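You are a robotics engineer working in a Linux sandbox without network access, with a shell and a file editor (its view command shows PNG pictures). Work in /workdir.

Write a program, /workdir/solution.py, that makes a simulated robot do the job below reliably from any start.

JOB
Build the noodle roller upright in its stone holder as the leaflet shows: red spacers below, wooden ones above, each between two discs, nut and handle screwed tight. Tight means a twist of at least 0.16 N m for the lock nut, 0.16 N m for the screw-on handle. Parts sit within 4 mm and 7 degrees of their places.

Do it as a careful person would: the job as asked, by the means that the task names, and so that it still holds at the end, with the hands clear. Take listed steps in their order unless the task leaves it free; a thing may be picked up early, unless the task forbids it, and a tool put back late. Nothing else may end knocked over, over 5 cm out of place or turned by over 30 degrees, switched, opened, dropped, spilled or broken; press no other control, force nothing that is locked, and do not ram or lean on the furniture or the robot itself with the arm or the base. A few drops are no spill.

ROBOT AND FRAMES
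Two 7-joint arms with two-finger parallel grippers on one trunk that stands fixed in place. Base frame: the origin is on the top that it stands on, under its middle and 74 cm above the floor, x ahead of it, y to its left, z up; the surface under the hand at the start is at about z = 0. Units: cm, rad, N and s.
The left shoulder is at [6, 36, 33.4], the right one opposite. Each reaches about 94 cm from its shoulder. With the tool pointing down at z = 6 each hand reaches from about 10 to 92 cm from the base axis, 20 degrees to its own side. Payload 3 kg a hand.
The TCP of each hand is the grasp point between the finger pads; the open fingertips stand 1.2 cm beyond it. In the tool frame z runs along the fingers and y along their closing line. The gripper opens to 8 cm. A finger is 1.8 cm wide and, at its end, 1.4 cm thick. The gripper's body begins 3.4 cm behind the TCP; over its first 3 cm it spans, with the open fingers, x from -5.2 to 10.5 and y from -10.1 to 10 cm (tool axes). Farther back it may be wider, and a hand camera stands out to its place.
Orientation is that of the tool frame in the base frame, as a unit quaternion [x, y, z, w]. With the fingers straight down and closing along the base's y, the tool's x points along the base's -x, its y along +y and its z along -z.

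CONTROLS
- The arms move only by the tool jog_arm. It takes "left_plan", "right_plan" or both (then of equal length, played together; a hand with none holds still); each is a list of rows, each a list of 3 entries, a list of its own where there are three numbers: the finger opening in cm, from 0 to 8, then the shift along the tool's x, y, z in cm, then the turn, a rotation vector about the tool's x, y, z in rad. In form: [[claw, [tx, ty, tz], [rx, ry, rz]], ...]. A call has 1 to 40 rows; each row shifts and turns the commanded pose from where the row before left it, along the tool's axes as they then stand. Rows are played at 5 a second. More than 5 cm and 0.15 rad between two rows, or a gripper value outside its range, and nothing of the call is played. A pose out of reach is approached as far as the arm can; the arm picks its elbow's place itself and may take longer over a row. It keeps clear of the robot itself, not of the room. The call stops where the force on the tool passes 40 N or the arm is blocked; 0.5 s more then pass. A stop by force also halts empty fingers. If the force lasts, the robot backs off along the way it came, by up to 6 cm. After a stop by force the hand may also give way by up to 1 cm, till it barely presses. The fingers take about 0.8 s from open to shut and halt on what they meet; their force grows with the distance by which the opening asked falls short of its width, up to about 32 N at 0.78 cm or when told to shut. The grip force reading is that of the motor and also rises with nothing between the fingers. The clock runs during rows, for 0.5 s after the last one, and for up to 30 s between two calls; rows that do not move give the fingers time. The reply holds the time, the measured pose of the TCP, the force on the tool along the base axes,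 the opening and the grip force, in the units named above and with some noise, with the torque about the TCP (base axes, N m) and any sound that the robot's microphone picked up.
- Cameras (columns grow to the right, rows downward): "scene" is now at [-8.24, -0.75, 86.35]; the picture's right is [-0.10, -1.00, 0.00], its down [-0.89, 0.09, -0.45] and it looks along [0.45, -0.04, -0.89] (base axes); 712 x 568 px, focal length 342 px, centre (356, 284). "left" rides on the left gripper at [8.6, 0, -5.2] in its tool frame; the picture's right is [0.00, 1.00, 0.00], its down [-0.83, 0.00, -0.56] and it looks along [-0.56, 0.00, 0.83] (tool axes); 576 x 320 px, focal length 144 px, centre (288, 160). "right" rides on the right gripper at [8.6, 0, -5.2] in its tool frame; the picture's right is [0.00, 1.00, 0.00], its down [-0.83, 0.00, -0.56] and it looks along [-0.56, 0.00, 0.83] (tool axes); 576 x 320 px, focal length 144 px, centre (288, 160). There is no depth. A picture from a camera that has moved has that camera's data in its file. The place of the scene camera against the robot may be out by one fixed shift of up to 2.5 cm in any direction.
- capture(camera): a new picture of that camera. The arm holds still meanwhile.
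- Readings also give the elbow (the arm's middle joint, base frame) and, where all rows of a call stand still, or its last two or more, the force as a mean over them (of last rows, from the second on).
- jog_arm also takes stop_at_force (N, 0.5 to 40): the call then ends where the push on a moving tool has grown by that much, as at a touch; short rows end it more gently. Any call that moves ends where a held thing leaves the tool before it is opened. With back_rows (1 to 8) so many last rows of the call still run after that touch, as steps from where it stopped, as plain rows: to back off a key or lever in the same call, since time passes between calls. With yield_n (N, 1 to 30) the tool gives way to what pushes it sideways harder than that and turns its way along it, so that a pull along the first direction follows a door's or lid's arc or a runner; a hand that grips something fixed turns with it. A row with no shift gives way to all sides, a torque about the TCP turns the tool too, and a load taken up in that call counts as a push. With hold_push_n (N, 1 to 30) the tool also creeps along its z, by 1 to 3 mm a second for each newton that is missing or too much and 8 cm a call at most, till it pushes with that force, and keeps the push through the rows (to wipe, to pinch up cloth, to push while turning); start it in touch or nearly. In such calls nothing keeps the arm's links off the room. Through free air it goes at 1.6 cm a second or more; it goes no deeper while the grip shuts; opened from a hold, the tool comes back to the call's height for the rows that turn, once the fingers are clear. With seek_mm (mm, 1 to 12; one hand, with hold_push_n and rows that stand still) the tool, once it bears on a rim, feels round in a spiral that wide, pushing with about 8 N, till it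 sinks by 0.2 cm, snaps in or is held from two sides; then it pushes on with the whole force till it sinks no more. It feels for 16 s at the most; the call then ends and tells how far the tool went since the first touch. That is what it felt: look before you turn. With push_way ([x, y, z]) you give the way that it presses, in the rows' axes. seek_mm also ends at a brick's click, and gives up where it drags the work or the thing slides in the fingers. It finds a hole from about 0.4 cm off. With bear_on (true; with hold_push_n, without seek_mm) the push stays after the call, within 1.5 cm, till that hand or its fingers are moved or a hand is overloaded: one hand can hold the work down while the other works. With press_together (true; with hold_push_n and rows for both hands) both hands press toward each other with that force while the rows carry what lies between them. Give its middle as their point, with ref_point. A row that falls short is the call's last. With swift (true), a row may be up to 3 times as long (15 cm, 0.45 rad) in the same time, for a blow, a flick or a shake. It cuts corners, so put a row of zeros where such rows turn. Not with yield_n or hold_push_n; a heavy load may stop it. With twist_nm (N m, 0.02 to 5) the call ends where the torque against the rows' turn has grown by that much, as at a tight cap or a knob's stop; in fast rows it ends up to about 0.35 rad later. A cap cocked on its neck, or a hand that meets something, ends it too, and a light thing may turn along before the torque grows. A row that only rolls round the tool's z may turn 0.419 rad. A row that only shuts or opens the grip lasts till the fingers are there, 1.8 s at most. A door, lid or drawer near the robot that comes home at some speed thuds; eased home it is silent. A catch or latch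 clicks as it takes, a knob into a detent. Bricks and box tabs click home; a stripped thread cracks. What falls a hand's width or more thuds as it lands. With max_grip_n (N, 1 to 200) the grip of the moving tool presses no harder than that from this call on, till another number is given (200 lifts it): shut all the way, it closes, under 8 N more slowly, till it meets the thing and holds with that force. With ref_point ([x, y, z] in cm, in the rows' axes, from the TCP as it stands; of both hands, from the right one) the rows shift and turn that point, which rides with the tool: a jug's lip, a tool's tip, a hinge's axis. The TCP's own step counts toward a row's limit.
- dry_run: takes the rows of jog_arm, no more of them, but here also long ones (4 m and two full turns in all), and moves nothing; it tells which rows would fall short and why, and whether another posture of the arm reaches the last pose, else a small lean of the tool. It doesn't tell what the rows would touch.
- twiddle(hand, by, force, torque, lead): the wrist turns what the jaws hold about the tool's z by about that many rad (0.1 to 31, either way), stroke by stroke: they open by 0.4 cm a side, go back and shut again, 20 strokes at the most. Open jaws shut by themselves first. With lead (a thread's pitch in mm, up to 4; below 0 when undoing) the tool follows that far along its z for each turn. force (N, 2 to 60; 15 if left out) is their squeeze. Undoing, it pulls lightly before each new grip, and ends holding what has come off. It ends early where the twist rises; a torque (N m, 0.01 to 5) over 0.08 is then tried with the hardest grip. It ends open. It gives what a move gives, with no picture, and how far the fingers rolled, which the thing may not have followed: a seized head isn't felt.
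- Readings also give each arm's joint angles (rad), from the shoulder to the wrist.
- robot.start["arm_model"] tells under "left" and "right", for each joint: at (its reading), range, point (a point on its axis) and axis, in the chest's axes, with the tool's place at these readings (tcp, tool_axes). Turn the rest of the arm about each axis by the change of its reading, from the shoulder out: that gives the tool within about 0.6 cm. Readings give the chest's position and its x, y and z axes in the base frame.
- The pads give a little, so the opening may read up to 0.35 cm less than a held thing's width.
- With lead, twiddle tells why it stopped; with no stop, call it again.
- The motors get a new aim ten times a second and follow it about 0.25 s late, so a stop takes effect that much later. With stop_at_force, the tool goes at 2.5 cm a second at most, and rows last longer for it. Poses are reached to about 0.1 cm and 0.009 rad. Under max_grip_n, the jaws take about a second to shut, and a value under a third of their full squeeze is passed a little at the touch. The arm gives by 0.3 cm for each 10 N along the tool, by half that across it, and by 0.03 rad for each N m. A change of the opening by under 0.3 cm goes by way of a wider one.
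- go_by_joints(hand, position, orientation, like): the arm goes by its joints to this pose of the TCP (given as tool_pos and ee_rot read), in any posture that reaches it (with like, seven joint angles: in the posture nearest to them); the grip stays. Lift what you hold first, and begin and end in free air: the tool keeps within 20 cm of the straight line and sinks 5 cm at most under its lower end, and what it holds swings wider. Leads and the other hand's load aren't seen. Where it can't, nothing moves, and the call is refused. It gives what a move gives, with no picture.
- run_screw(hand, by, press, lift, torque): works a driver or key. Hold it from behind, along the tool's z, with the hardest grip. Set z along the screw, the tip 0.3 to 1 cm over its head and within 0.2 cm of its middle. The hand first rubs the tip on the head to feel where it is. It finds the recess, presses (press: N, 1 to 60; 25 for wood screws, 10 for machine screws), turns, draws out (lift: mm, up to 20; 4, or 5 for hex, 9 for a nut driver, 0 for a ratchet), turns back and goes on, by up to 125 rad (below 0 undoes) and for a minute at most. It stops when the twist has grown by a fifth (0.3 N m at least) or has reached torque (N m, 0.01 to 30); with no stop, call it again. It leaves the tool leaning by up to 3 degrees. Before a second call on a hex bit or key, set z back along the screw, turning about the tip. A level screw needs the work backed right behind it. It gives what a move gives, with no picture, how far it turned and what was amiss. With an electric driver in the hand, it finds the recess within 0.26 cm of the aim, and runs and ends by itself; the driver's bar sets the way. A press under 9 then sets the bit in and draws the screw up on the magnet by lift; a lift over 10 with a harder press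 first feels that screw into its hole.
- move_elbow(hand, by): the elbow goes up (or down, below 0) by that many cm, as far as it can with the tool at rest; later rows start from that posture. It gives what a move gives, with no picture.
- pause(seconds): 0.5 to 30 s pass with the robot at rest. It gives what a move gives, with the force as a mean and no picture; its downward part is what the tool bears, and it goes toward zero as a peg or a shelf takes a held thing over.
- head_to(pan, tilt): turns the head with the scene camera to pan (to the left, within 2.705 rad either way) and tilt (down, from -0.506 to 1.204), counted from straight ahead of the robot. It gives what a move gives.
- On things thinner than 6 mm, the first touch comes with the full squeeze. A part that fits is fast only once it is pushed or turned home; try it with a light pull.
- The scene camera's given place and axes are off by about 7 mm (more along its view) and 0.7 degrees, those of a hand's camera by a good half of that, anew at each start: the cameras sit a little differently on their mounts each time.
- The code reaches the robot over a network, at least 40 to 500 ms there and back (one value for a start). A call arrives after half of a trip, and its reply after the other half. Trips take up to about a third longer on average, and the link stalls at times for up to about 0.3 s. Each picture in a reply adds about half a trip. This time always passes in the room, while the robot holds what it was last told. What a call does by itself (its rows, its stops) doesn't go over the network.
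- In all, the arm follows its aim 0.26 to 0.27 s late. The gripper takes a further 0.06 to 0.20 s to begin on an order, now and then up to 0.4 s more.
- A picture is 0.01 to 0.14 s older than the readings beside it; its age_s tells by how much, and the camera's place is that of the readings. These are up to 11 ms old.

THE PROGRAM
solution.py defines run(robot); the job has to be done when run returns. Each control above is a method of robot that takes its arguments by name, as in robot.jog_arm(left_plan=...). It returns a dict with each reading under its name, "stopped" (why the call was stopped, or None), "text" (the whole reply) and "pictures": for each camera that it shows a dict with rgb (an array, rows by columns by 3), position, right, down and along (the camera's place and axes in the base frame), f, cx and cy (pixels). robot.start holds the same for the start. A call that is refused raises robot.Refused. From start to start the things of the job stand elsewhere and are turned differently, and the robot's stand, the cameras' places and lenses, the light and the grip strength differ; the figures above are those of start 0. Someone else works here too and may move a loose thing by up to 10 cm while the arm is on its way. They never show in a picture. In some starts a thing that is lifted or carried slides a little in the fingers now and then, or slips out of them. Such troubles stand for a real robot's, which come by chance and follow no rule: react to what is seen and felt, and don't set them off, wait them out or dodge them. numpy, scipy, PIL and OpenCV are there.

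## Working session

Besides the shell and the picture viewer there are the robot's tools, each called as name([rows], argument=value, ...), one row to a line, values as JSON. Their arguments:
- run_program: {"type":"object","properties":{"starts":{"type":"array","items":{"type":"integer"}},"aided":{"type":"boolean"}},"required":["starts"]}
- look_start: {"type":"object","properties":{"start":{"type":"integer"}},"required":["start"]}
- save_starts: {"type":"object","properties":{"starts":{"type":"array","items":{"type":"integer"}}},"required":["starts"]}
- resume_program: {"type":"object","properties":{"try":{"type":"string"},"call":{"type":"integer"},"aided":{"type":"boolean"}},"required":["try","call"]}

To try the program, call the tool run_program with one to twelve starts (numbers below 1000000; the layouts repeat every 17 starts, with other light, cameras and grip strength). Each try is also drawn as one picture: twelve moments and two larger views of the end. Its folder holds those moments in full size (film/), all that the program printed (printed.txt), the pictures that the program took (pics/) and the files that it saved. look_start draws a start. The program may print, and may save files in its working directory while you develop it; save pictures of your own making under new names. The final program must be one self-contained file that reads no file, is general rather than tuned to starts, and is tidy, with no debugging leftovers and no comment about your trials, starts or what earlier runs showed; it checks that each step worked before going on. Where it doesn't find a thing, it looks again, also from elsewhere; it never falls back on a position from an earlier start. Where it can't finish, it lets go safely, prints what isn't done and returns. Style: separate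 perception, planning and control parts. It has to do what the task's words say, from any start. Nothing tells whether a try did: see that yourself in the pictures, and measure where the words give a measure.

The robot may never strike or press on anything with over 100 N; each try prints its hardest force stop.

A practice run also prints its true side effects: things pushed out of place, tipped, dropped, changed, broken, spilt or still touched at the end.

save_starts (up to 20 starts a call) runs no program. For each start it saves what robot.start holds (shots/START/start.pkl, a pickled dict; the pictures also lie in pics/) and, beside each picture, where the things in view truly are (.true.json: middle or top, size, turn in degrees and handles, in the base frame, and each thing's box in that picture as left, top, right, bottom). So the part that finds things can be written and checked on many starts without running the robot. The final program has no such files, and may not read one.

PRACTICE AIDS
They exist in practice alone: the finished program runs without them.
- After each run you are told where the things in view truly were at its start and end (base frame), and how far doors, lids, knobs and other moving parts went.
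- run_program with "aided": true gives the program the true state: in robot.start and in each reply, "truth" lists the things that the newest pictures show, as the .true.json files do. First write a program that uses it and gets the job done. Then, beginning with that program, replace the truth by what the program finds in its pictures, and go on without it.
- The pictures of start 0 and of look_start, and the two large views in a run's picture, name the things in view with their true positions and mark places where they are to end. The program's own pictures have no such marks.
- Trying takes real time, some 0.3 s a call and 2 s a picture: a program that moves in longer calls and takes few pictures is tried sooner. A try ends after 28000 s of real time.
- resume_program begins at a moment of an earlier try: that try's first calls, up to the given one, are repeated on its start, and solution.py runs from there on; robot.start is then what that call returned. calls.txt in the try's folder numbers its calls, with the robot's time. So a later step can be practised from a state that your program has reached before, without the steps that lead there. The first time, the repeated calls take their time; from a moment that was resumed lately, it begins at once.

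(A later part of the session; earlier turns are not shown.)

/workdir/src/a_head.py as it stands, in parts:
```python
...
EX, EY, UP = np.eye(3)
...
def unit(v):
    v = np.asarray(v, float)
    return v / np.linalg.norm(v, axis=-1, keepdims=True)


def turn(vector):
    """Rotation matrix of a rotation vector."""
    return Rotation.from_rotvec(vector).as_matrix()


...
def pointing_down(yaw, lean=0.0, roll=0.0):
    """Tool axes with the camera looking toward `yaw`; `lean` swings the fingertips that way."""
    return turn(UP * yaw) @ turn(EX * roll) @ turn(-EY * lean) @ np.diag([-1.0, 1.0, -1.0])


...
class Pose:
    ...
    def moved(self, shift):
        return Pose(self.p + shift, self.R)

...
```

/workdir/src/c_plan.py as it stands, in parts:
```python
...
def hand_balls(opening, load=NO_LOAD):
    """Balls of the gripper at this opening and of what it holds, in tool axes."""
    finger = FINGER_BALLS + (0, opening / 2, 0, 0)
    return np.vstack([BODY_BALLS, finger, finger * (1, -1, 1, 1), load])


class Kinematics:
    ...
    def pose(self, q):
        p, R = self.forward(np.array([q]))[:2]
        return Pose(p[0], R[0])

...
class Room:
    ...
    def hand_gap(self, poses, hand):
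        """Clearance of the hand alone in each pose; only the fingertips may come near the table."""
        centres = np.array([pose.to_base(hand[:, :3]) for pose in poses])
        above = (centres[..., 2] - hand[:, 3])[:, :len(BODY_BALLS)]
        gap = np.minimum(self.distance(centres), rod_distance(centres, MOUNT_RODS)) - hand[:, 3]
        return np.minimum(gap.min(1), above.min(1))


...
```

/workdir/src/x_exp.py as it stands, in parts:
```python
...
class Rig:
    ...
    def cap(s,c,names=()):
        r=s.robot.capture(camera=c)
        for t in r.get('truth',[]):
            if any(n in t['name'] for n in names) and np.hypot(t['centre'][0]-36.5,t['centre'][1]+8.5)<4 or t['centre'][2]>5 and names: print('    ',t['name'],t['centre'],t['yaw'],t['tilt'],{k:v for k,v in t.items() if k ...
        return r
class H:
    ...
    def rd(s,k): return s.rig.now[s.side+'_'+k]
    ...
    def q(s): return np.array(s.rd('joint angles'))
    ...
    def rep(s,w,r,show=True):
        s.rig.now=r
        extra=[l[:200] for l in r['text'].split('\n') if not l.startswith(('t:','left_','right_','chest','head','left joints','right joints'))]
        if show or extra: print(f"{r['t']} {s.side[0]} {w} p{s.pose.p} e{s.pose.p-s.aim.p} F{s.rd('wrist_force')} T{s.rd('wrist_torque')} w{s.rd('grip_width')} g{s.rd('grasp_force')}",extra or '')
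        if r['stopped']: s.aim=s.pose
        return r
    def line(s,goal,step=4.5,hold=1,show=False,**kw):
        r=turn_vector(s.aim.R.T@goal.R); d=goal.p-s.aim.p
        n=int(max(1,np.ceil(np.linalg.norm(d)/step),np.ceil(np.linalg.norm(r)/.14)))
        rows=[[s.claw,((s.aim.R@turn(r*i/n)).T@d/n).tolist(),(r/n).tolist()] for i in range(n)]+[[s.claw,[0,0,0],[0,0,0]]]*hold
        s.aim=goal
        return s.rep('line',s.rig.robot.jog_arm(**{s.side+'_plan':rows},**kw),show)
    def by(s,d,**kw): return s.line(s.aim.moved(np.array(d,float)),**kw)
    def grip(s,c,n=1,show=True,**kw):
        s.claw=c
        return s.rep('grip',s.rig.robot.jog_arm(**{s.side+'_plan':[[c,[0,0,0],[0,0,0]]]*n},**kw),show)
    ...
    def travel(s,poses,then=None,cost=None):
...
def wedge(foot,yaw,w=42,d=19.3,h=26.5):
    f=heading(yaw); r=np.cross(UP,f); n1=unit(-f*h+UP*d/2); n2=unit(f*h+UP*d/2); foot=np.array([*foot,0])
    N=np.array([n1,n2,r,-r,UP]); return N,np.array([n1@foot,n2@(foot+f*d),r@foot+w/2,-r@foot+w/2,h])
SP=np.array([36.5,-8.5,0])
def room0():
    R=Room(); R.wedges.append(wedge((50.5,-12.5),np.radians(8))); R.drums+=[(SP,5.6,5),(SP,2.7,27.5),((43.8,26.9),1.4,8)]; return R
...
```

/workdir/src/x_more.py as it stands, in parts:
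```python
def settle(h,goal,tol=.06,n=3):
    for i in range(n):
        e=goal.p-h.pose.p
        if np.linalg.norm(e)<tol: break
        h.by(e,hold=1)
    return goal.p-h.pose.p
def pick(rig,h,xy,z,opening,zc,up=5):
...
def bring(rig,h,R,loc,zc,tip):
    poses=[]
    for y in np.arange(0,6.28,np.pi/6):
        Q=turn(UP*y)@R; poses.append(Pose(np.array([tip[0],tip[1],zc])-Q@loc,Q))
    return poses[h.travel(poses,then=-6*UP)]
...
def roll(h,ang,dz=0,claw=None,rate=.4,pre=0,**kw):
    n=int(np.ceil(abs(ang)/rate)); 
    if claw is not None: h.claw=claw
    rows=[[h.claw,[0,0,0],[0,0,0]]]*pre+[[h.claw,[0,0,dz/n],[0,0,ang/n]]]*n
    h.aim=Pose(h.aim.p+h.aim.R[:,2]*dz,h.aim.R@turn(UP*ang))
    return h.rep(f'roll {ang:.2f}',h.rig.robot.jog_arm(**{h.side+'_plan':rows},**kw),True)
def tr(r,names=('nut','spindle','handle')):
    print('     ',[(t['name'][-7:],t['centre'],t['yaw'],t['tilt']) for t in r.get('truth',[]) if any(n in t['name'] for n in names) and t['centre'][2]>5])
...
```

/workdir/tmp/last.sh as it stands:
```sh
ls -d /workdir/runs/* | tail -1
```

resume_program(try="012_start0", call=391, aided=true)

```text
start 0: the program ran to its end; ended at 711 s after 30 calls; force stops 0; side effects: nr spindle is still touched; nr nut is still touched; picture: runs/013_start0/film.png
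truly, at the start (base frame, cm): roller spindle middle [20.4, 18.0, 1.0], turned 147.0 degrees; fluted disc middle [27.0, -20.9, 2.2], turned -100.0 degrees; short spacer middle [32.3, 6.1, 0.6], turned 79.0 degrees; fluted disc middle [25.7, -29.0, 2.2], turned -100.0 degrees; short spacer middle [32.7, 18.7, 0.6], turned -86.0 degrees; fluted disc middle [24.3, -37.1, 2.2], turned -100.0 degrees; short spacer middle [42.6, 7.5, 0.6], turned -32.0 degrees; fluted disc middle [22.9, -45.2, 2.2], turned -100.0 degrees; long spacer middle [32.7, 12.5, 1.3], turned 170.0 degrees; fluted disc middle [34.2, -26.3, 2.2], turned -100.0 degrees; long spacer middle [26.7, 0.9, 1.3], turned -89.0 degrees; fluted disc middle [32.8, -34.4, 2.2], turned -100.0 degrees; long spacer middle [47.7, 20.0, 1.3], turned -71.0 degrees; fluted disc middle [31.5, -42.5, 2.2], turned -100.0 degrees; lock nut middle [38.0, 26.3, 0.6], turned -79.0 degrees; screw-on handle middle [43.8, 26.9, 4.0], turned -82.0 degrees
truly, at the end (base frame, cm): roller spindle middle [36.5, -8.5, 14.2], turned -104.0 degrees; fluted disc middle [36.5, -8.5, 11.1], turned 135.0 degrees; fluted disc middle [36.6, -8.4, 13.0], turned 170.0 degrees; fluted disc middle [36.5, -8.5, 14.8], turned -165.0 degrees; short spacer middle [36.5, -8.4, 13.9], turned -40.0 degrees; fluted disc middle [36.5, -8.4, 18.0], turned -107.0 degrees; long spacer middle [36.4, -8.5, 16.4], turned 161.0 degrees; fluted disc middle [36.5, -8.4, 9.3], turned -103.0 degrees; long spacer middle [36.5, -8.5, 19.5], turned -61.0 degrees; fluted disc middle [36.5, -8.4, 21.1], turned 168.0 degrees; long spacer middle [36.5, -8.4, 22.7], turned -46.0 degrees; fluted disc middle [36.5, -8.4, 24.2], turned -163.0 degrees; lock nut middle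 [36.5, -8.5, 25.3], turned -82.0 degrees; screw-on handle middle [43.8, 26.9, 4.0], turned -82.0 degrees; stone holder middle [36.5, -8.5, 2.5], turned -90.0 degrees; leaflet middle [61.4, -11.9, 13.3], turned -81.0 degrees
ll 0.06 p[36.51 -8.43 25.98] e[0.03 0.01 0.  ] F[-0.1, -0.3, 0.3] T[0.01, -0.03, 0.29] w2.77 g32.1 
682.8 l grip p[36.5  -8.43 25.98] e[0.02 0.01 0.  ] F[0.3, -0.4, 1.2] T[0.0, -0.03, 0.27] w2.77 g32.1 
      [('spindle', [36.5, -8.4, 14.2], -102.0, 0), ('ock nut', [36.5, -8.4, 25.3], -72.0, 0)]
684.6 l roll 0.06 p[36.53 -8.42 25.96] e[ 0.05  0.02 -0.02] F[0.8, 0.2, -0.3] T[0.01, 0.04, 0.24] w2.77 g31.8 
686.7 l grip p[36.53 -8.42 25.96] e[ 0.05  0.02 -0.02] F[-0.7, -0.6, -0.2] T[0.01, -0.04, 0.26] w2.77 g32.3 
      [('spindle', [36.5, -8.4, 14.2], -102.0, 0), ('ock nut', [36.6, -8.4, 25.3], -75.0, 0)]
688.5 l roll 0.06 p[36.54 -8.41 25.96] e[ 0.06  0.03 -0.02] F[-0.9, -0.2, 0.2] T[-0.02, -0.02, 0.28] w2.77 g31.7 
690.6 l grip p[36.54 -8.41 25.96] e[ 0.06  0.03 -0.02] F[-0.1, 0.0, 0.8] T[0.02, -0.03, 0.29] w2.77 g31.9 
      [('spindle', [36.5, -8.4, 14.2], -102.0, 0), ('ock nut', [36.6, -8.4, 25.3], -78.0, 0)]
692.4 l roll 0.06 p[36.53 -8.42 25.96] e[ 0.05  0.02 -0.02] F[-0.1, -0.7, 0.5] T[-0.02, 0.0, 0.38] w2.77 g32.0 
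694.5 l grip p[36.54 -8.41 25.96] e[ 0.06  0.03 -0.02] F[-0.5, 0.2, 0.4] T[-0.03, -0.02, 0.36] w2.77 g31.9 
      [('spindle', [36.5, -8.4, 14.2], -102.0, 0), ('ock nut', [36.5, -8.4, 25.3], -80.0, 0)]
696.3 l roll 0.06 p[36.48 -8.4  25.96] e[ 0.    0.04 -0.02] F[0.3, -0.9, 0.6] T[-0.04, 0.03, 0.45] w2.77 g31.9 
698.4 l grip p[36.49 -8.41 25.96] e[ 0.01  0.03 -0.02] F[1.3, -2.2, 0.3] T[-0.02, -0.02, 0.38] w2.77 g32.3 
      [('spindle', [36.5, -8.4, 14.2], -104.0, 0), ('ock nut', [36.5, -8.4, 25.3], -81.0, 0)]
700.2 l roll 0.06 p[36.51 -8.44 25.95] e[ 0.03  0.   -0.03] F[-0.2, -0.7, -0.3] T[-0.07, -0.02, 0.31] w2.77 g32.0 
702.3 l grip p[36.5  -8.44 25.95] e[ 0.02  0.   -0.03] F[0.4, -1.8, -0.7] T[-0.02, -0.02, 0.26] w2.77 g32.1 
      [('spindle', [36.5, -8.5, 14.2], -104.0, 0), ('ock nut', [36.5, -8.5, 25.3], -82.0, 0)]
704.2 l roll 0.06 p[36.5  -8.45 25.95] e[ 0.02 -0.01 -0.03] F[0.2, -1.1, 0.4] T[-0.01, 0.02, 0.29] w2.78 g32.8 
706.3 l grip p[36.5  -8.45 25.95] e[ 0.02 -0.01 -0.03] F[0.4, -0.8, -0.2] T[-0.01, 0.01, 0.26] w2.78 g31.3 
      [('spindle', [36.5, -8.5, 14.2], -104.0, 0), ('ock nut', [36.5, -8.5, 25.3], -82.0, 0)]
708.0 l roll 0.06 p[36.53 -8.45 25.95] e[ 0.05 -0.01 -0.03] F[0.5, -1.2, 0.9] T[0.02, 0.0, 0.23] w2.77 g32.2 
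710.1 l grip p[36.53 -8.46 25.95] e[ 0.05 -0.02 -0.03] F[-1.3, -0.7, -0.4] T[-0.01, -0.03, 0.16] w2.77 g31.8 
      [('spindle', [36.5, -8.5, 14.2], -104.0, 0), ('ock nut', [36.5, -8.5, 25.3], -82.0, 0)]
```

```bash
cd /workdir; head -16 $(sh tmp/last.sh)/printed.txt | cut -c1-250
```

```text
674.3 l roll -3.29 p[36.46 -8.47 26.  ] e[-0.09 -0.01  0.07] F[-0.5, 0.2, -0.8] T[-0.01, 0.02, 0.0] w3.99 g0.0 
[ 2.37  0.93 -1.63  2.12  0.98  1.29  0.56]
676.9 l roll 4.20 p[36.48 -8.44 25.98] e[-0.07  0.02  0.15] F[1.2, -0.1, -0.1] T[-0.07, -0.02, -0.18] w2.77 g32.5 ['stopped in row 2 (left hand): the torque grew by the amount asked; the commanded pose is now the measured one']
      [('spindle', [36.5, -8.5, 14.2], -101.0, 0), ('ock nut', [36.5, -8.4, 25.3], -69.0, 0)]
[ 2.37  0.9  -1.62  2.12  0.96  1.27  0.48]
679.5 l grip p[36.48 -8.45 25.98] e[ 0.   -0.01  0.  ] F[0.0, 0.2, 0.7] T[0.0, 0.01, -0.12] w2.77 g32.0 
680.7 l roll 0.06 p[36.51 -8.43 25.98] e[0.03 0.01 0.  ] F[-0.1, -0.3, 0.3] T[0.01, -0.03, 0.29] w2.77 g32.1 
682.8 l grip p[36.5  -8.43 25.98] e[0.02 0.01 0.  ] F[0.3, -0.4, 1.2] T[0.0, -0.03, 0.27] w2.77 g32.1 
      [('spindle', [36.5, -8.4, 14.2], -102.0, 0), ('ock nut', [36.5, -8.4, 25.3], -72.0, 0)]
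684.6 l roll 0.06 p[36.53 -8.42 25.96] e[ 0.05  0.02 -0.02] F[0.8, 0.2, -0.3] T[0.01, 0.04, 0.24] w2.77 g31.8 
686.7 l grip p[36.53 -8.42 25.96] e[ 0.05  0.02 -0.02] F[-0.7, -0.6, -0.2] T[0.01, -0.04, 0.26] w2.77 g32.3 
      [('spindle', [36.5, -8.4, 14.2], -102.0, 0), ('ock nut', [36.6, -8.4, 25.3], -75.0, 0)]
688.5 l roll 0.06 p[36.54 -8.41 25.96] e[ 0.06  0.03 -0.02] F[-0.9, -0.2, 0.2] T[-0.02, -0.02, 0.28] w2.77 g31.7 
690.6 l grip p[36.54 -8.41 25.96] e[ 0.06  0.03 -0.02] F[-0.1, 0.0, 0.8] T[0.02, -0.03, 0.29] w2.77 g31.9 
      [('spindle', [36.5, -8.4, 14.2], -102.0, 0), ('ock nut', [36.6, -8.4, 25.3], -78.0, 0)]
692.4 l roll 0.06 p[36.53 -8.42 25.96] e[ 0.05  0.02 -0.02] F[-0.1, -0.7, 0.5] T[-0.02, 0.0, 0.38] w2.77 g32.0 
```

```bash
cd /workdir; cat >> src/x_more.py <<'EOF'
def tighten(rig,h,goal=.28):
    for i in range(14):
        n=2; h.aim=Pose(h.aim.p,h.aim.R@turn(UP*.05))
        r=rig.robot.jog_arm(**{h.side+'_plan':[[0,[0,0,0],[0,0,.025]]]*2+[[0,[0,0,0],[0,0,0]]]*5}); h.rep('tight',r)
        if h.rd('wrist_torque')[2]>goal: break
    tr(rig.robot.capture(camera=h.side))
EOF
cat src/a_head.py src/c_plan.py src/x_exp.py src/x_more.py > solution.py; cat >> solution.py <<'EOF'
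def run(robot):
    rig=Rig(robot); L,R=rig.h['left'],rig.h['right']; rig.room=room0(); rig.room.drums.pop(); tip=SP+[0,.03,27.4]; R.claw=0; L.claw=0
    tighten(rig,L); L.grip(4.5,2); L.by([0,0,7]); tr(robot.capture(camera='left')); rig.cap('right')
    Q,loc=pick(rig,L,(43.8,26.9),6,5,4,up=7); L.load=np.array([[0,0,z,1.4] for z in (0,2,4,5)]); print(loc)
    g=bring(rig,L,Q,loc,tip[2]+4+3,tip); rig.cap('left')
    a=g.moved(np.array([0,0,-2.3])); L.line(a); settle(L,a,.07,2); rig.cap('left'); rig.cap('right')
    L.by([0,0,-2.5],step=.2,show=True,stop_at_force=4); tr(robot.capture(camera='left'))
    L.grip(4,1); tr(robot.capture(camera='left')); roll(L,L.q[6]-1.2)
    for i in range(14):
        L.grip(0,1,show=False)
        r=roll(L,3.93,dz=.09,rate=.3,twist_nm=.1); tr(robot.capture(camera='left'))
        if r['stopped']: break
        L.grip(4,1,show=False); L.aim=Pose(L.aim.p,L.aim.R@turn(-UP*3.93)); L.rep('back',robot.jog_arm(left_plan=[[4,[0,0,0],[0,0,-.393]]]*10),False)
    tighten(rig,L); L.grip(4.5,2); L.by([0,0,7])
    R.grip(5,2); f=R.aim.R[:,2]*[1,1,0]; R.by(-6*unit(f)); tr(robot.capture(camera='right')); rig.cap('scene')
EOF
```

```text
(no output)
```

resume_program(try="012_start0", call=391, aided=true)

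```text
start 0: the program ran to its end; ended at 825 s after 87 calls; force stops 0; side effects: none; picture: runs/014_start0/film.png
truly, at the start (base frame, cm): roller spindle middle [20.4, 18.0, 1.0], turned 147.0 degrees; fluted disc middle [27.0, -20.9, 2.2], turned -100.0 degrees; short spacer middle [32.3, 6.1, 0.6], turned 79.0 degrees; fluted disc middle [25.7, -29.0, 2.2], turned -100.0 degrees; short spacer middle [32.7, 18.7, 0.6], turned -86.0 degrees; fluted disc middle [24.3, -37.1, 2.2], turned -100.0 degrees; short spacer middle [42.6, 7.5, 0.6], turned -32.0 degrees; fluted disc middle [22.9, -45.2, 2.2], turned -100.0 degrees; long spacer middle [32.7, 12.5, 1.3], turned 170.0 degrees; fluted disc middle [34.2, -26.3, 2.2], turned -100.0 degrees; long spacer middle [26.7, 0.9, 1.3], turned -89.0 degrees; fluted disc middle [32.8, -34.4, 2.2], turned -100.0 degrees; long spacer middle [47.7, 20.0, 1.3], turned -71.0 degrees; fluted disc middle [31.5, -42.5, 2.2], turned -100.0 degrees; lock nut middle [38.0, 26.3, 0.6], turned -79.0 degrees; screw-on handle middle [43.8, 26.9, 4.0], turned -82.0 degrees
truly, at the end (base frame, cm): roller spindle middle [36.5, -8.4, 14.2], turned -101.0 degrees; fluted disc middle [36.5, -8.5, 11.1], turned 138.0 degrees; short spacer middle [36.5, -8.4, 10.2], turned 77.0 degrees; fluted disc middle [36.5, -8.4, 13.0], turned 173.0 degrees; short spacer middle [36.5, -8.5, 12.1], turned -85.0 degrees; fluted disc middle [36.4, -8.5, 14.8], turned -162.0 degrees; short spacer middle [36.5, -8.4, 13.9], turned -37.0 degrees; fluted disc middle [36.5, -8.4, 18.0], turned -105.0 degrees; long spacer middle [36.4, -8.4, 16.4], turned 164.0 degrees; fluted disc middle [36.4, -8.4, 9.3], turned -100.0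 degrees; fluted disc middle [36.5, -8.4, 21.1], turned 171.0 degrees; fluted disc middle [36.4, -8.4, 24.2], turned -160.0 degrees; lock nut middle [36.5, -8.4, 25.3], turned -72.0 degrees; screw-on handle middle [36.5, -8.4, 29.9], turned -81.0 degrees; stone holder middle [36.5, -8.5, 2.5], turned -90.0 degrees; peg board middle [28.9, -33.7, 1.2], turned -100.0 degrees
.5, -8.5, 14.2], -101.0, 0), ('ock nut', [36.5, -8.5, 25.3], -72.0, 0), (' handle', [36.5, -8.5, 30.4], -129.0, 0)]
765.1 l roll 3.93 p[36.5  -8.59 31.99] e[-0.02 -0.09 -0.25] F[-0.1, 0.2, 0.2] T[0.01, 0.03, 0.02] w2.53 g31.7 
      [('spindle', [36.5, -8.5, 14.2], -101.0, 0), ('ock nut', [36.5, -8.5, 25.3], -72.0, 0), (' handle', [36.5, -8.5, 30.3], 5.0, 0)]
775.1 l roll 3.93 p[36.51 -8.54 31.88] e[-0.01 -0.04 -0.27] F[-0.7, 0.3, 0.3] T[0.02, 0.01, -0.03] w2.53 g32.0 
      [('spindle', [36.5, -8.5, 14.2], -101.0, 0), ('ock nut', [36.5, -8.5, 25.3], -72.0, 0), (' handle', [36.5, -8.5, 30.2], 140.0, 0)]
785.5 l roll 3.93 p[36.46 -8.55 31.78] e[-0.06 -0.05 -0.28] F[0.2, 0.8, 2.7] T[0.0, 0.04, 0.02] w2.51 g32.4 
      [('spindle', [36.5, -8.5, 14.2], -101.0, 0), ('ock nut', [36.5, -8.5, 25.3], -72.0, 0), (' handle', [36.5, -8.6, 30.1], -86.0, 0)]
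795.4 l roll 3.93 p[36.48 -8.54 31.69] e[-0.04 -0.04 -0.28] F[-1.2, 0.1, 3.2] T[0.04, 0.07, 0.01] w2.54 g32.0 
      [('spindle', [36.5, -8.5, 14.2], -101.0, 0), ('ock nut', [36.5, -8.5, 25.3], -72.0, 0), (' handle', [36.5, -8.6, 30.0], 48.0, 0)]
804.3 l roll 3.93 p[36.53 -8.59 31.57] e[ 0.01 -0.09 -0.31] F[-0.2, 0.2, 0.4] T[0.02, 0.02, -0.09] w2.52 g32.1 ['stopped in row 9 (left hand): the torque grew by the amount asked; the commanded pose is now the measured one']
      [('spindle', [36.5, -8.5, 14.2], -101.0, 0), ('ock nut', [36.5, -8.6, 25.3], -72.0, 0), (' handle', [36.5, -8.6, 29.9], -68.0, 0)]
807.2 l tight p[36.51 -8.57 31.55] e[-0.02  0.02 -0.02] F[-0.8, 0.7, 0.4] T[-0.03, -0.01, 0.25] w2.52 g32.1 
809.4 l tight p[36.52 -8.56 31.55] e[-0.01  0.03 -0.02] F[-0.5, -0.8, 0.6] T[-0.01, 0.0, 0.19] w2.52 g32.3 
811.7 l tight p[36.52 -8.56 31.55] e[-0.01  0.03 -0.02] F[-0.2, -0.2, 0.1] T[0.05, -0.03, 0.25] w2.52 g32.0 
814.0 l tight p[36.52 -8.55 31.55] e[-0.01  0.04 -0.02] F[-0.3, -0.7, -0.4] T[0.05, -0.05, 0.25] w2.52 g31.4 
816.4 l tight p[36.51 -8.56 31.55] e[-0.02  0.03 -0.02] F[0.9, -1.1, 0.3] T[-0.01, 0.01, 0.29] w2.52 g31.9 
      [('spindle', [36.5, -8.5, 14.2], -102.0, 0), ('ock nut', [36.5, -8.5, 25.3], -73.0, 0), (' handle', [36.5, -8.6, 29.9], -81.0, 0)]
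818.6 l grip p[36.5  -8.56 31.54] e[-0.03  0.03 -0.03] F[-0.6, 0.1, -0.3] T[0.02, 0.01, -0.03] w4.51 g0.1 
821.7 r grip p[36.68 -9.13  7.36] e[ 0.01  0.01 -0.01] F[-0.2, -0.4, 0.5] T[-0.05, -0.04, -0.01] w5.06 g0.1 
      [('spindle', [36.5, -8.4, 14.2], -101.0, 0), ('ock nut', [36.5, -8.4, 25.3], -72.0, 0), (' handle', [36.5, -8.4, 29.9], -81.0, 0)]
```

```bash
cd /workdir; head -22 $(sh tmp/last.sh)/printed.txt | cut -c1-200
```

```text
672.1 l tight p[36.56 -8.46 25.93] e[0.01 0.   0.  ] F[-0.7, 0.8, 1.1] T[0.02, 0.02, 0.29] w2.77 g32.3 
      [('spindle', [36.5, -8.5, 14.2], -102.0, 0), ('ock nut', [36.6, -8.5, 25.3], -73.0, 0)]
674.1 l grip p[36.56 -8.46 25.93] e[0.01 0.   0.  ] F[0.6, 0.0, -0.4] T[-0.03, 0.02, -0.01] w4.48 g0.2 
      [('spindle', [36.5, -8.5, 14.2], -101.0, 0), ('ock nut', [36.5, -8.5, 25.3], -72.0, 0)]
684.7 l travel hops 3 plan 0.1 g7.2 10.2 sl0.36 dq0.00 q[ 1.67 -0.63 -1.59  2.68 -1.04  0.75 -3.23]
691.0 l grip p[43.78 26.85  5.96] e[ 0.07 -0.1   0.04] F[-1.2, 0.5, -0.3] T[0.02, 0.01, -0.02] w2.55 g32.2 
[-0.03  0.    1.96]
698.8 l travel hops 3 plan 0.1 g2.5 4.0 sl0.42 dq0.07 q[ 2.17 -0.13 -1.16  2.04 -0.13  1.15 -3.12]
705.2 l line p[36.52 -8.5  32.78] e[0.01 0.   1.22] F[0.0, 0.2, 1.4] T[0.02, 0.04, -0.02] w2.55 g32.4 ["stopped in row 9 (left hand): the force on the tool changed by as much as was asked; the command
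      [('spindle', [36.5, -8.5, 14.2], -101.0, 0), ('ock nut', [36.5, -8.5, 25.3], -72.0, 0), (' handle', [36.5, -8.5, 30.8], -82.0, 0)]
707.0 l grip p[36.52 -8.5  32.77] e[ 0.    0.   -0.01] F[-0.3, 1.1, -0.1] T[-0.04, -0.05, -0.03] w4.06 g0.1 
      [('spindle', [36.5, -8.5, 14.2], -101.0, 0), ('ock nut', [36.5, -8.5, 25.3], -72.0, 0), (' handle', [36.5, -8.5, 30.8], -82.0, 0)]
710.6 l roll -4.38 p[36.48 -8.51 32.88] e[-0.04 -0.01  0.1 ] F[-0.6, 0.0, -0.7] T[0.0, 0.0, -0.04] w4.06 g0.0 
715.8 l roll 3.93 p[36.56 -8.52 32.74] e[ 0.04 -0.02  0.05] F[-0.1, 0.1, 2.6] T[0.01, 0.07, -0.02] w2.56 g31.9 
      [('spindle', [36.5, -8.5, 14.2], -101.0, 0), ('ock nut', [36.5, -8.5, 25.3], -72.0, 0), (' handle', [36.5, -8.5, 30.7], 52.0, 0)]
725.7 l roll 3.93 p[36.47 -8.5  32.6 ] e[-0.05  0.   -0.  ] F[0.0, -0.2, -1.2] T[0.03, 0.01, -0.02] w2.51 g32.2 
      [('spindle', [36.5, -8.5, 14.2], -101.0, 0), ('ock nut', [36.5, -8.5, 25.3], -72.0, 0), (' handle', [36.5, -8.5, 30.6], -173.0, 0)]
735.5 l roll 3.93 p[36.48 -8.53 32.51] e[-0.04 -0.03 -0.  ] F[0.4, 0.2, 3.2] T[0.07, 0.02, -0.01] w2.53 g32.4 
      [('spindle', [36.5, -8.5, 14.2], -101.0, 0), ('ock nut', [36.5, -8.5, 25.3], -72.0, 0), (' handle', [36.5, -8.5, 30.5], -39.0, 0)]
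745.4 l roll 3.93 p[36.48 -8.55 32.34] e[-0.04 -0.05 -0.08] F[-0.8, -0.7, 2.7] T[0.03, 0.0, 0.02] w2.54 g31.8 
      [('spindle', [36.5, -8.5, 14.2], -101.0, 0), ('ock nut', [36.5, -8.5, 25.3], -72.0, 0), (' handle', [36.5, -8.5, 30.5], 96.0, 0)]
755.5 l roll 3.93 p[36.5  -8.55 32.18] e[-0.02 -0.05 -0.15] F[1.3, -1.1, -0.2] T[0.02, 0.04, -0.04] w2.54 g31.6 
```

```bash
cd /workdir; cat src/a_head.py src/c_plan.py src/x_exp.py src/x_more.py > solution.py; cat >> solution.py <<'EOF'
def run(robot):
    rig=Rig(robot); L,R=rig.h['left'],rig.h['right']
    T={}
    for t in robot.start['truth']: T.setdefault(t['name'],[]).append(np.array(t['centre']))
    rig.room.wedges.append(wedge((46,-10),0,w=70,d=26,h=27)); rig.room.drums.append((T['screw-on handle'][0],1.4,8))
    for h in (L,R): h.by([0,0,max(.1,38-h.pose.p[2])])
    for h,s in ((L,1),(R,-1)):
        h.travel([Pose(np.array([36,s*48,36.]),pointing_down(-s*np.pi/2))]); rig.cap(h.side)
    rig.cap('scene')
    for h,s,xy in ((L,1,(33,14)),(R,-1,(36,-24))):
        for yaw,z in ((-s*180,24),(-s*90,15),(0,20),(s*90,13)):
            try: h.travel([Pose(np.array([xy[0]+dx,xy[1]+dy,z]),pointing_down(np.radians(yaw))) for dx,dy in ((0,0),(2,0),(0,-4*s),(-3,-4*s))]); rig.cap(h.side)
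            except RuntimeError: print('skip')
        if s==1:
            for name in ('lock nut',):
                poses=[Pose(T[name][0]*[1,1,0]+[0,0,7],pointing_down(y)) for y in np.arange(0,6.28,np.pi/6)]
                gap=rig.room.hand_gap(poses,hand_balls(8))
                try: h.travel([p for p,g in zip(poses,gap) if g>min(1.5,gap.max()-.1)]); rig.cap(h.side)
                except RuntimeError: print('skip')
            h.travel([Pose(np.array([36,s*48,36.]),pointing_down(y)) for y in (0,1.57,3.14,-1.57)])
    print('real',time.time())
EOF
```

```text
(no output)
```

run_program(starts=[1,2,3,4,5,6,7,8,9,10,11,12], aided=true)

```text
start 1: the program ran to its end; ended at 46 s after 30 calls; force stops 0; side effects: none; picture: runs/015_start1/film.png
truly, at the start (base frame, cm): roller spindle middle [22.9, 20.6, 1.0], turned 173.0 degrees; fluted disc middle [23.6, -19.6, 2.2], turned -85.0 degrees; short spacer middle [20.8, 3.1, 0.6], turned -64.0 degrees; fluted disc middle [24.3, -27.8, 2.2], turned -85.0 degrees; short spacer middle [31.6, 20.9, 0.6], turned -83.0 degrees; fluted disc middle [25.0, -36.0, 2.2], turned -85.0 degrees; short spacer middle [34.7, 15.2, 0.6], turned -95.0 degrees; fluted disc middle [25.7, -44.1, 2.2], turned -85.0 degrees; long spacer middle [29.2, 16.1, 1.3], turned 167.0 degrees; fluted disc middle [31.9, -23.0, 2.2], turned -85.0 degrees; long spacer middle [38.0, 9.8, 1.3], turned -108.0 degrees; fluted disc middle [32.6, -31.2, 2.2], turned -85.0 degrees; long spacer middle [37.6, 22.1, 1.3], turned -77.0 degrees; fluted disc middle [33.3, -39.4, 2.2], turned -85.0 degrees; lock nut middle [37.0, 28.4, 0.6], turned -62.0 degrees; screw-on handle middle [48.0, 31.1, 4.0], turned -92.0 degrees
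truly, at the end (base frame, cm): roller spindle middle [22.9, 20.6, 1.0], turned 173.0 degrees; fluted disc middle [23.6, -19.6, 2.2], turned -85.0 degrees; short spacer middle [20.8, 3.1, 0.6], turned -64.0 degrees; fluted disc middle [24.3, -27.8, 2.2], turned -85.0 degrees; short spacer middle [31.6, 20.9, 0.6], turned -83.0 degrees; fluted disc middle [25.0, -36.0, 2.2], turned -85.0 degrees; short spacer middle [34.7, 15.2, 0.6], turned -95.0 degrees; fluted disc middle [25.7, -44.1, 2.2], turned -85.0 degrees; long spacer middle [29.2, 16.1, 1.3], turned 167.0 degrees; fluted disc middle [31.9, -23.0, 2.2], turned -85.0 degrees; long spacer middle [38.0, 9.8, 1.3], turned -108.0 degrees; fluted disc middle [32.6, -31.2, 2.2], turned -85.0 degrees; long spacer middle [37.6, 22.1, 1.3], turned -77.0 degrees; fluted disc middle [33.3, -39.4, 2.2], turned -85.0 degrees; lock nut middle [37.0, 28.4, 0.6], turned -62.0 degrees; screw-on handle middle [48.0, 31.1, 4.0], turned -92.0 degrees
5.5 l travel hops 1 plan 0.0 g20.1 9.1 sl0.41 dq0.01 q[ 0.49 -1.   -0.7   2.63 -0.58  1.42 -1.4 ]
9.1 r travel hops 1 plan 0.0 g17.3 9.1 sl0.41 dq0.00 q[ 0.49 -1.   -0.69  2.63 -0.58  1.41 -1.4 ]
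12.2 l travel hops 1 plan 0.0 g13.5 8.9 sl0.35 dq0.05 q[ 1.78 -0.72 -1.04  2.69 -0.74  1.01 -1.81]
15.7 l travel hops 1 plan 0.0 g10.9 10.6 sl0.28 dq0.06 q[ 1.96 -1.23 -1.48  2.77 -1.36  1.28  0.  ]
18.8 l travel hops 1 plan 0.0 g16.7 9.6 sl0.36 dq0.01 q[ 2.06 -1.11 -1.33  2.68 -1.16  1.26  1.58]
26.1 l travel hops 1 plan 0.0 g10.1 10.4 sl0.34 dq0.03 q[ 2.15 -0.94 -1.57  2.69 -1.26  1.01 -3.1 ]
refused [32.98  9.96 12.99] [37.  28.4  7. ]
29.6 l travel hops 1 plan 0.0 g3.7 8.4 sl0.22 dq0.03 q[ 1.62 -0.85 -1.77  2.82 -1.49  0.83 -2.47]
33.1 l travel hops 2 plan 0.0 g20.2 9.0 sl0.45 dq0.03 q[ 0.8  -1.25 -0.84  2.59 -0.79  1.63 -2.75]
35.5 r travel hops 1 plan 0.0 g9.0 8.4 sl0.29 dq0.04 q[ 1.5  -1.12 -1.14  2.74 -1.    1.32 -2.02]
38.6 r travel hops 1 plan 0.0 g6.4 9.0 sl0.23 dq0.06 q[ 1.53 -0.79 -1.38  2.81 -1.1   0.9  -0.46]
41.4 r travel hops 1 plan 0.0 g12.6 8.3 sl0.23 dq0.06 q[ 1.31 -0.73 -1.07  2.82 -0.83  0.92  0.96]
45.8 r travel hops 2 plan 0.0 g5.6 7.6 sl0.22 dq0.02 q[ 2.28  0.66 -1.69  2.82  1.08  0.76  1.19]
real 1797970365.3543894

start 2: the program ran to its end; ended at 54 s after 28 calls; force stops 0; side effects: pressed on tall panel with the arm or base; picture: runs/015_start2/film.png
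truly, at the start (base frame, cm): roller spindle middle [14.7, 0.4, 1.0], turned 154.0 degrees; fluted disc middle [29.5, -29.3, 2.2], turned -98.0 degrees; short spacer middle [36.6, -7.3, 0.6], turned -112.0 degrees; fluted disc middle [28.4, -37.4, 2.2], turned -98.0 degrees; short spacer middle [29.5, 3.3, 0.6], turned -99.0 degrees; fluted disc middle [27.3, -45.5, 2.2], turned -98.0 degrees; short spacer middle [34.6, 1.4, 0.6], turned -88.0 degrees; fluted disc middle [26.2, -53.7, 2.2], turned -98.0 degrees; long spacer middle [22.9, -9.8, 1.3], turned -75.0 degrees; fluted disc middle [36.9, -34.4, 2.2], turned -98.0 degrees; long spacer middle [45.9, -4.7, 1.3], turned 142.0 degrees; fluted disc middle [35.8, -42.6, 2.2], turned -98.0 degrees; long spacer middle [45.6, 4.5, 1.3], turned -59.0 degrees; fluted disc middle [34.7, -50.7, 2.2], turned -98.0 degrees; lock nut middle [23.3, 14.2, 0.6], turned -97.0 degrees; screw-on handle middle [51.5, 15.8, 4.0], turned 49.0 degrees
truly, at the end (base frame, cm): roller spindle middle [14.7, 0.4, 1.0], turned 154.0 degrees; fluted disc middle [29.5, -29.3, 2.2], turned -98.0 degrees; short spacer middle [36.6, -7.3, 0.6], turned -112.0 degrees; fluted disc middle [28.4, -37.4, 2.2], turned -98.0 degrees; short spacer middle [29.5, 3.3, 0.6], turned -99.0 degrees; fluted disc middle [27.3, -45.5, 2.2], turned -98.0 degrees; short spacer middle [34.6, 1.4, 0.6], turned -88.0 degrees; fluted disc middle [26.2, -53.7, 2.2], turned -98.0 degrees; long spacer middle [22.9, -9.8, 1.3], turned -75.0 degrees; fluted disc middle [36.9, -34.4, 2.2], turned -98.0 degrees; long spacer middle [45.9, -4.7, 1.3], turned 142.0 degrees; fluted disc middle [35.8, -42.6, 2.2], turned -98.0 degrees; long spacer middle [45.6, 4.5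, 1.3], turned -59.0 degrees; fluted disc middle [34.7, -50.7, 2.2], turned -98.0 degrees; lock nut middle [23.3, 14.2, 0.6], turned -97.0 degrees; screw-on handle middle [51.5, 15.8, 4.0], turned 49.0 degrees
 F[-0.1, -0.2, -0.8] T[0.02, 0.01, -0.01] w8.01 g0.1 ['hardest press of base, trunk or arm so far: 122 N', 'stops so far: 1']
28.9 l travel hops 1 plan 0.0 g10.1 10.4 sl0.34 dq0.03 q[ 2.15 -0.93 -1.57  2.69 -1.26  1.   -3.1 ]
32.1 l joints p[23.33 14.24  7.02] e[0.03 0.04 0.02] F[-0.1, -0.4, 0.5] T[-0.03, 0.0, -0.01] w8.01 g0.0 ['hardest press of base, trunk or arm so far: 122 N', 'stops so far: 1']
32.1 l travel hops 1 plan 0.0 g5.8 9.2 sl0.23 dq0.04 q[ 1.32  0.3  -0.55  2.57 -2.66 -0.34 -3.33]
35.1 l joints p[50.42 21.9  29.2 ] e[0.05 0.02 0.04] F[0.1, 0.1, -0.3] T[-0.01, 0.01, -0.04] w8.01 g0.0 ['hardest press of base, trunk or arm so far: 122 N', 'stops so far: 1']
40.1 l joints p[38.57 47.36 35.6 ] e[ 2.57 -0.64 -0.4 ] F[0.5, 0.7, 0.7] T[-0.01, 0.01, 0.0] w8.01 g0.1 ['the left forearm leant on something, up to 233 N', 'hardest press of base, trunk or arm so far: 231 N', 'stops so far: 2', 'stopped (left hand): the arm was blocked (forearm on something outside); the commanded pose is now the measured one']
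40.1 l travel hops 2 plan 0.0 g20.2 10.0 sl0.40 dq0.10 q[ 0.48 -0.92 -0.65  2.64 -0.63  1.29 -3.04]
42.7 r joints p[ 38.   -23.95  23.93] e[ 0.    0.05 -0.07] F[0.6, 0.9, 0.6] T[-0.01, 0.0, 0.02] w8.01 g0.1 ['the left forearm leant on something, up to 5 N', 'hardest press of base, trunk or arm so far: 231 N', 'stops so far: 2']
42.7 r travel hops 1 plan 0.0 g9.0 8.4 sl0.29 dq0.04 q[ 1.5  -1.12 -1.14  2.75 -1.01  1.31 -2.01]
46.0 r joints p[ 38.01 -24.01  15.  ] e[ 0.01 -0.01  0.  ] F[-1.2, -1.0, -0.4] T[-0.01, 0.02, 0.0] w8.01 g0.0 ['hardest press of base, trunk or arm so far: 231 N', 'stops so far: 2']
46.0 r travel hops 1 plan 0.0 g6.4 9.0 sl0.23 dq0.06 q[ 1.53 -0.8  -1.39  2.81 -1.1   0.9  -0.46]
49.2 r joints p[ 38.02 -24.    20.03] e[0.02 0.   0.03] F[0.7, -0.1, -0.5] T[0.01, -0.01, -0.03] w8.01 g0.2 ['hardest press of base, trunk or arm so far: 231 N', 'stops so far: 2']
49.2 r travel hops 1 plan 0.0 g12.6 8.3 sl0.23 dq0.06 q[ 1.32 -0.73 -1.08  2.82 -0.83  0.92  0.96]
51.7 r joints p[ 28.93 -23.43   9.15] e[-0.01  0.03  0.02] F[0.9, -0.7, 0.6] T[-0.01, 0.0, -0.01] w8.01 g0.0 ['hardest press of base, trunk or arm so far: 231 N', 'stops so far: 2']
53.9 r joints p[ 38.03 -24.01  13.03] e[ 0.03 -0.01  0.03] F[0.0, 0.7, -0.1] T[0.01, -0.01, 0.0] w8.01 g0.0 ['hardest press of base, trunk or arm so far: 231 N', 'stops so far: 2']
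53.9 r travel hops 2 plan 0.0 g5.6 7.7 sl0.21 dq0.02 q[ 2.28  0.66 -1.69  2.82  1.08  0.75  1.19]
real 1797970369.1717372

start 3: the program ran to its end; ended at 51 s after 28 calls; force stops 0; side effects: none; picture: runs/015_start3/film.png
truly, at the start (base frame, cm): roller spindle middle [18.1, 7.0, 1.0], turned -160.0 degrees; fluted disc middle [25.3, -21.0, 2.2], turned -88.0 degrees; short spacer middle [36.7, 0.4, 0.6], turned -87.0 degrees; fluted disc middle [25.5, -29.2, 2.2], turned -88.0 degrees; short spacer middle [34.5, 18.0, 0.6], turned -70.0 degrees; fluted disc middle [25.7, -37.4, 2.2], turned -88.0 degrees; short spacer middle [32.0, 4.0, 0.6], turned -91.0 degrees; fluted disc middle [26.0, -45.6, 2.2], turned -88.0 degrees; long spacer middle [29.8, 9.5, 1.3], turned -102.0 degrees; fluted disc middle [33.4, -24.9, 2.2], turned -88.0 degrees; long spacer middle [39.6, 6.4, 1.3], turned -83.0 degrees; fluted disc middle [33.6, -33.1, 2.2], turned -88.0 degrees; long spacer middle [40.3, 20.2, 1.3], turned -98.0 degrees; fluted disc middle [33.8, -41.3, 2.2], turned -88.0 degrees; lock nut middle [26.3, 22.4, 0.6], turned -119.0 degrees; screw-on handle middle [45.0, 20.7, 4.0], turned 170.0 degrees
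truly, at the end (base frame, cm): roller spindle middle [18.1, 7.0, 1.0], turned -160.0 degrees; fluted disc middle [25.3, -21.0, 2.2], turned -88.0 degrees; short spacer middle [36.7, 0.4, 0.6], turned -87.0 degrees; fluted disc middle [25.5, -29.2, 2.2], turned -88.0 degrees; short spacer middle [34.5, 18.0, 0.6], turned -70.0 degrees; short spacer middle [32.0, 4.0, 0.6], turned -91.0 degrees; fluted disc middle [26.0, -45.6, 2.2], turned -88.0 degrees; long spacer middle [29.8, 9.5, 1.3], turned -102.0 degrees; fluted disc middle [33.4, -24.9, 2.2], turned -88.0 degrees; long spacer middle [39.6, 6.4, 1.3], turned -83.0 degrees; fluted disc middle [33.6, -33.1, 2.2], turned -88.0 degrees; long spacer middle [40.3, 20.2, 1.3], turned -98.0 degrees; fluted disc middle [33.8, -41.3, 2.2], turned -88.0 degrees; lock nut middle [26.3, 22.4, 0.6], turned -119.0 degrees; screw-on handle middle [45.0, 20.7, 4.0], turned 170.0 degrees; peg board middle [29.6, -33.2, 1.2], turned -88.0 degrees
5.8 l travel hops 1 plan 0.0 g20.1 9.1 sl0.41 dq0.00 q[ 0.5  -1.   -0.69  2.63 -0.58  1.42 -1.4 ]
9.3 r travel hops 1 plan 0.0 g17.3 9.1 sl0.41 dq0.00 q[ 0.5  -1.   -0.7   2.63 -0.58  1.42 -1.4 ]
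13.0 l travel hops 1 plan 0.0 g13.5 8.9 sl0.35 dq0.04 q[ 1.79 -0.73 -1.05  2.69 -0.74  1.02 -1.81]
16.8 l travel hops 1 plan 0.0 g9.8 10.6 sl0.28 dq0.05 q[ 1.96 -1.23 -1.48  2.77 -1.36  1.29  0.  ]
20.2 l travel hops 1 plan 0.0 g15.7 9.6 sl0.36 dq0.00 q[ 2.06 -1.11 -1.33  2.68 -1.16  1.26  1.58]
27.8 l travel hops 1 plan 0.0 g10.1 10.4 sl0.34 dq0.03 q[ 2.15 -0.93 -1.57  2.69 -1.26  1.   -3.1 ]
31.0 l travel hops 1 plan 0.0 g5.8 7.5 sl0.28 dq0.05 q[ 1.08  0.24 -0.66  2.7  -2.58 -0.29 -3.25]
36.2 l travel hops 2 plan 0.0 g20.2 10.0 sl0.40 dq0.01 q[ 0.46 -0.98 -0.67  2.63 -0.55  1.4  -3.  ]
38.7 r travel hops 1 plan 0.0 g9.0 8.4 sl0.29 dq0.05 q[ 1.44 -1.03 -1.1   2.76 -0.94  1.23 -2.07]
42.1 r travel hops 1 plan 0.0 g6.4 8.8 sl0.21 dq0.05 q[ 1.48 -0.66 -1.32  2.83 -0.99  0.78 -0.53]
45.4 r travel hops 1 plan 0.0 g12.6 8.3 sl0.21 dq0.05 q[ 1.31 -0.72 -1.07  2.82 -0.82  0.91  0.95]
50.1 r travel hops 2 plan 0.0 g5.6 7.6 sl0.22 dq0.02 q[ 2.28  0.66 -1.69  2.82  1.09  0.75  1.19]
real 1797970380.898065

start 4: the program ran to its end; ended at 52 s after 31 calls; force stops 0; side effects: none; picture: runs/015_start4/film.png
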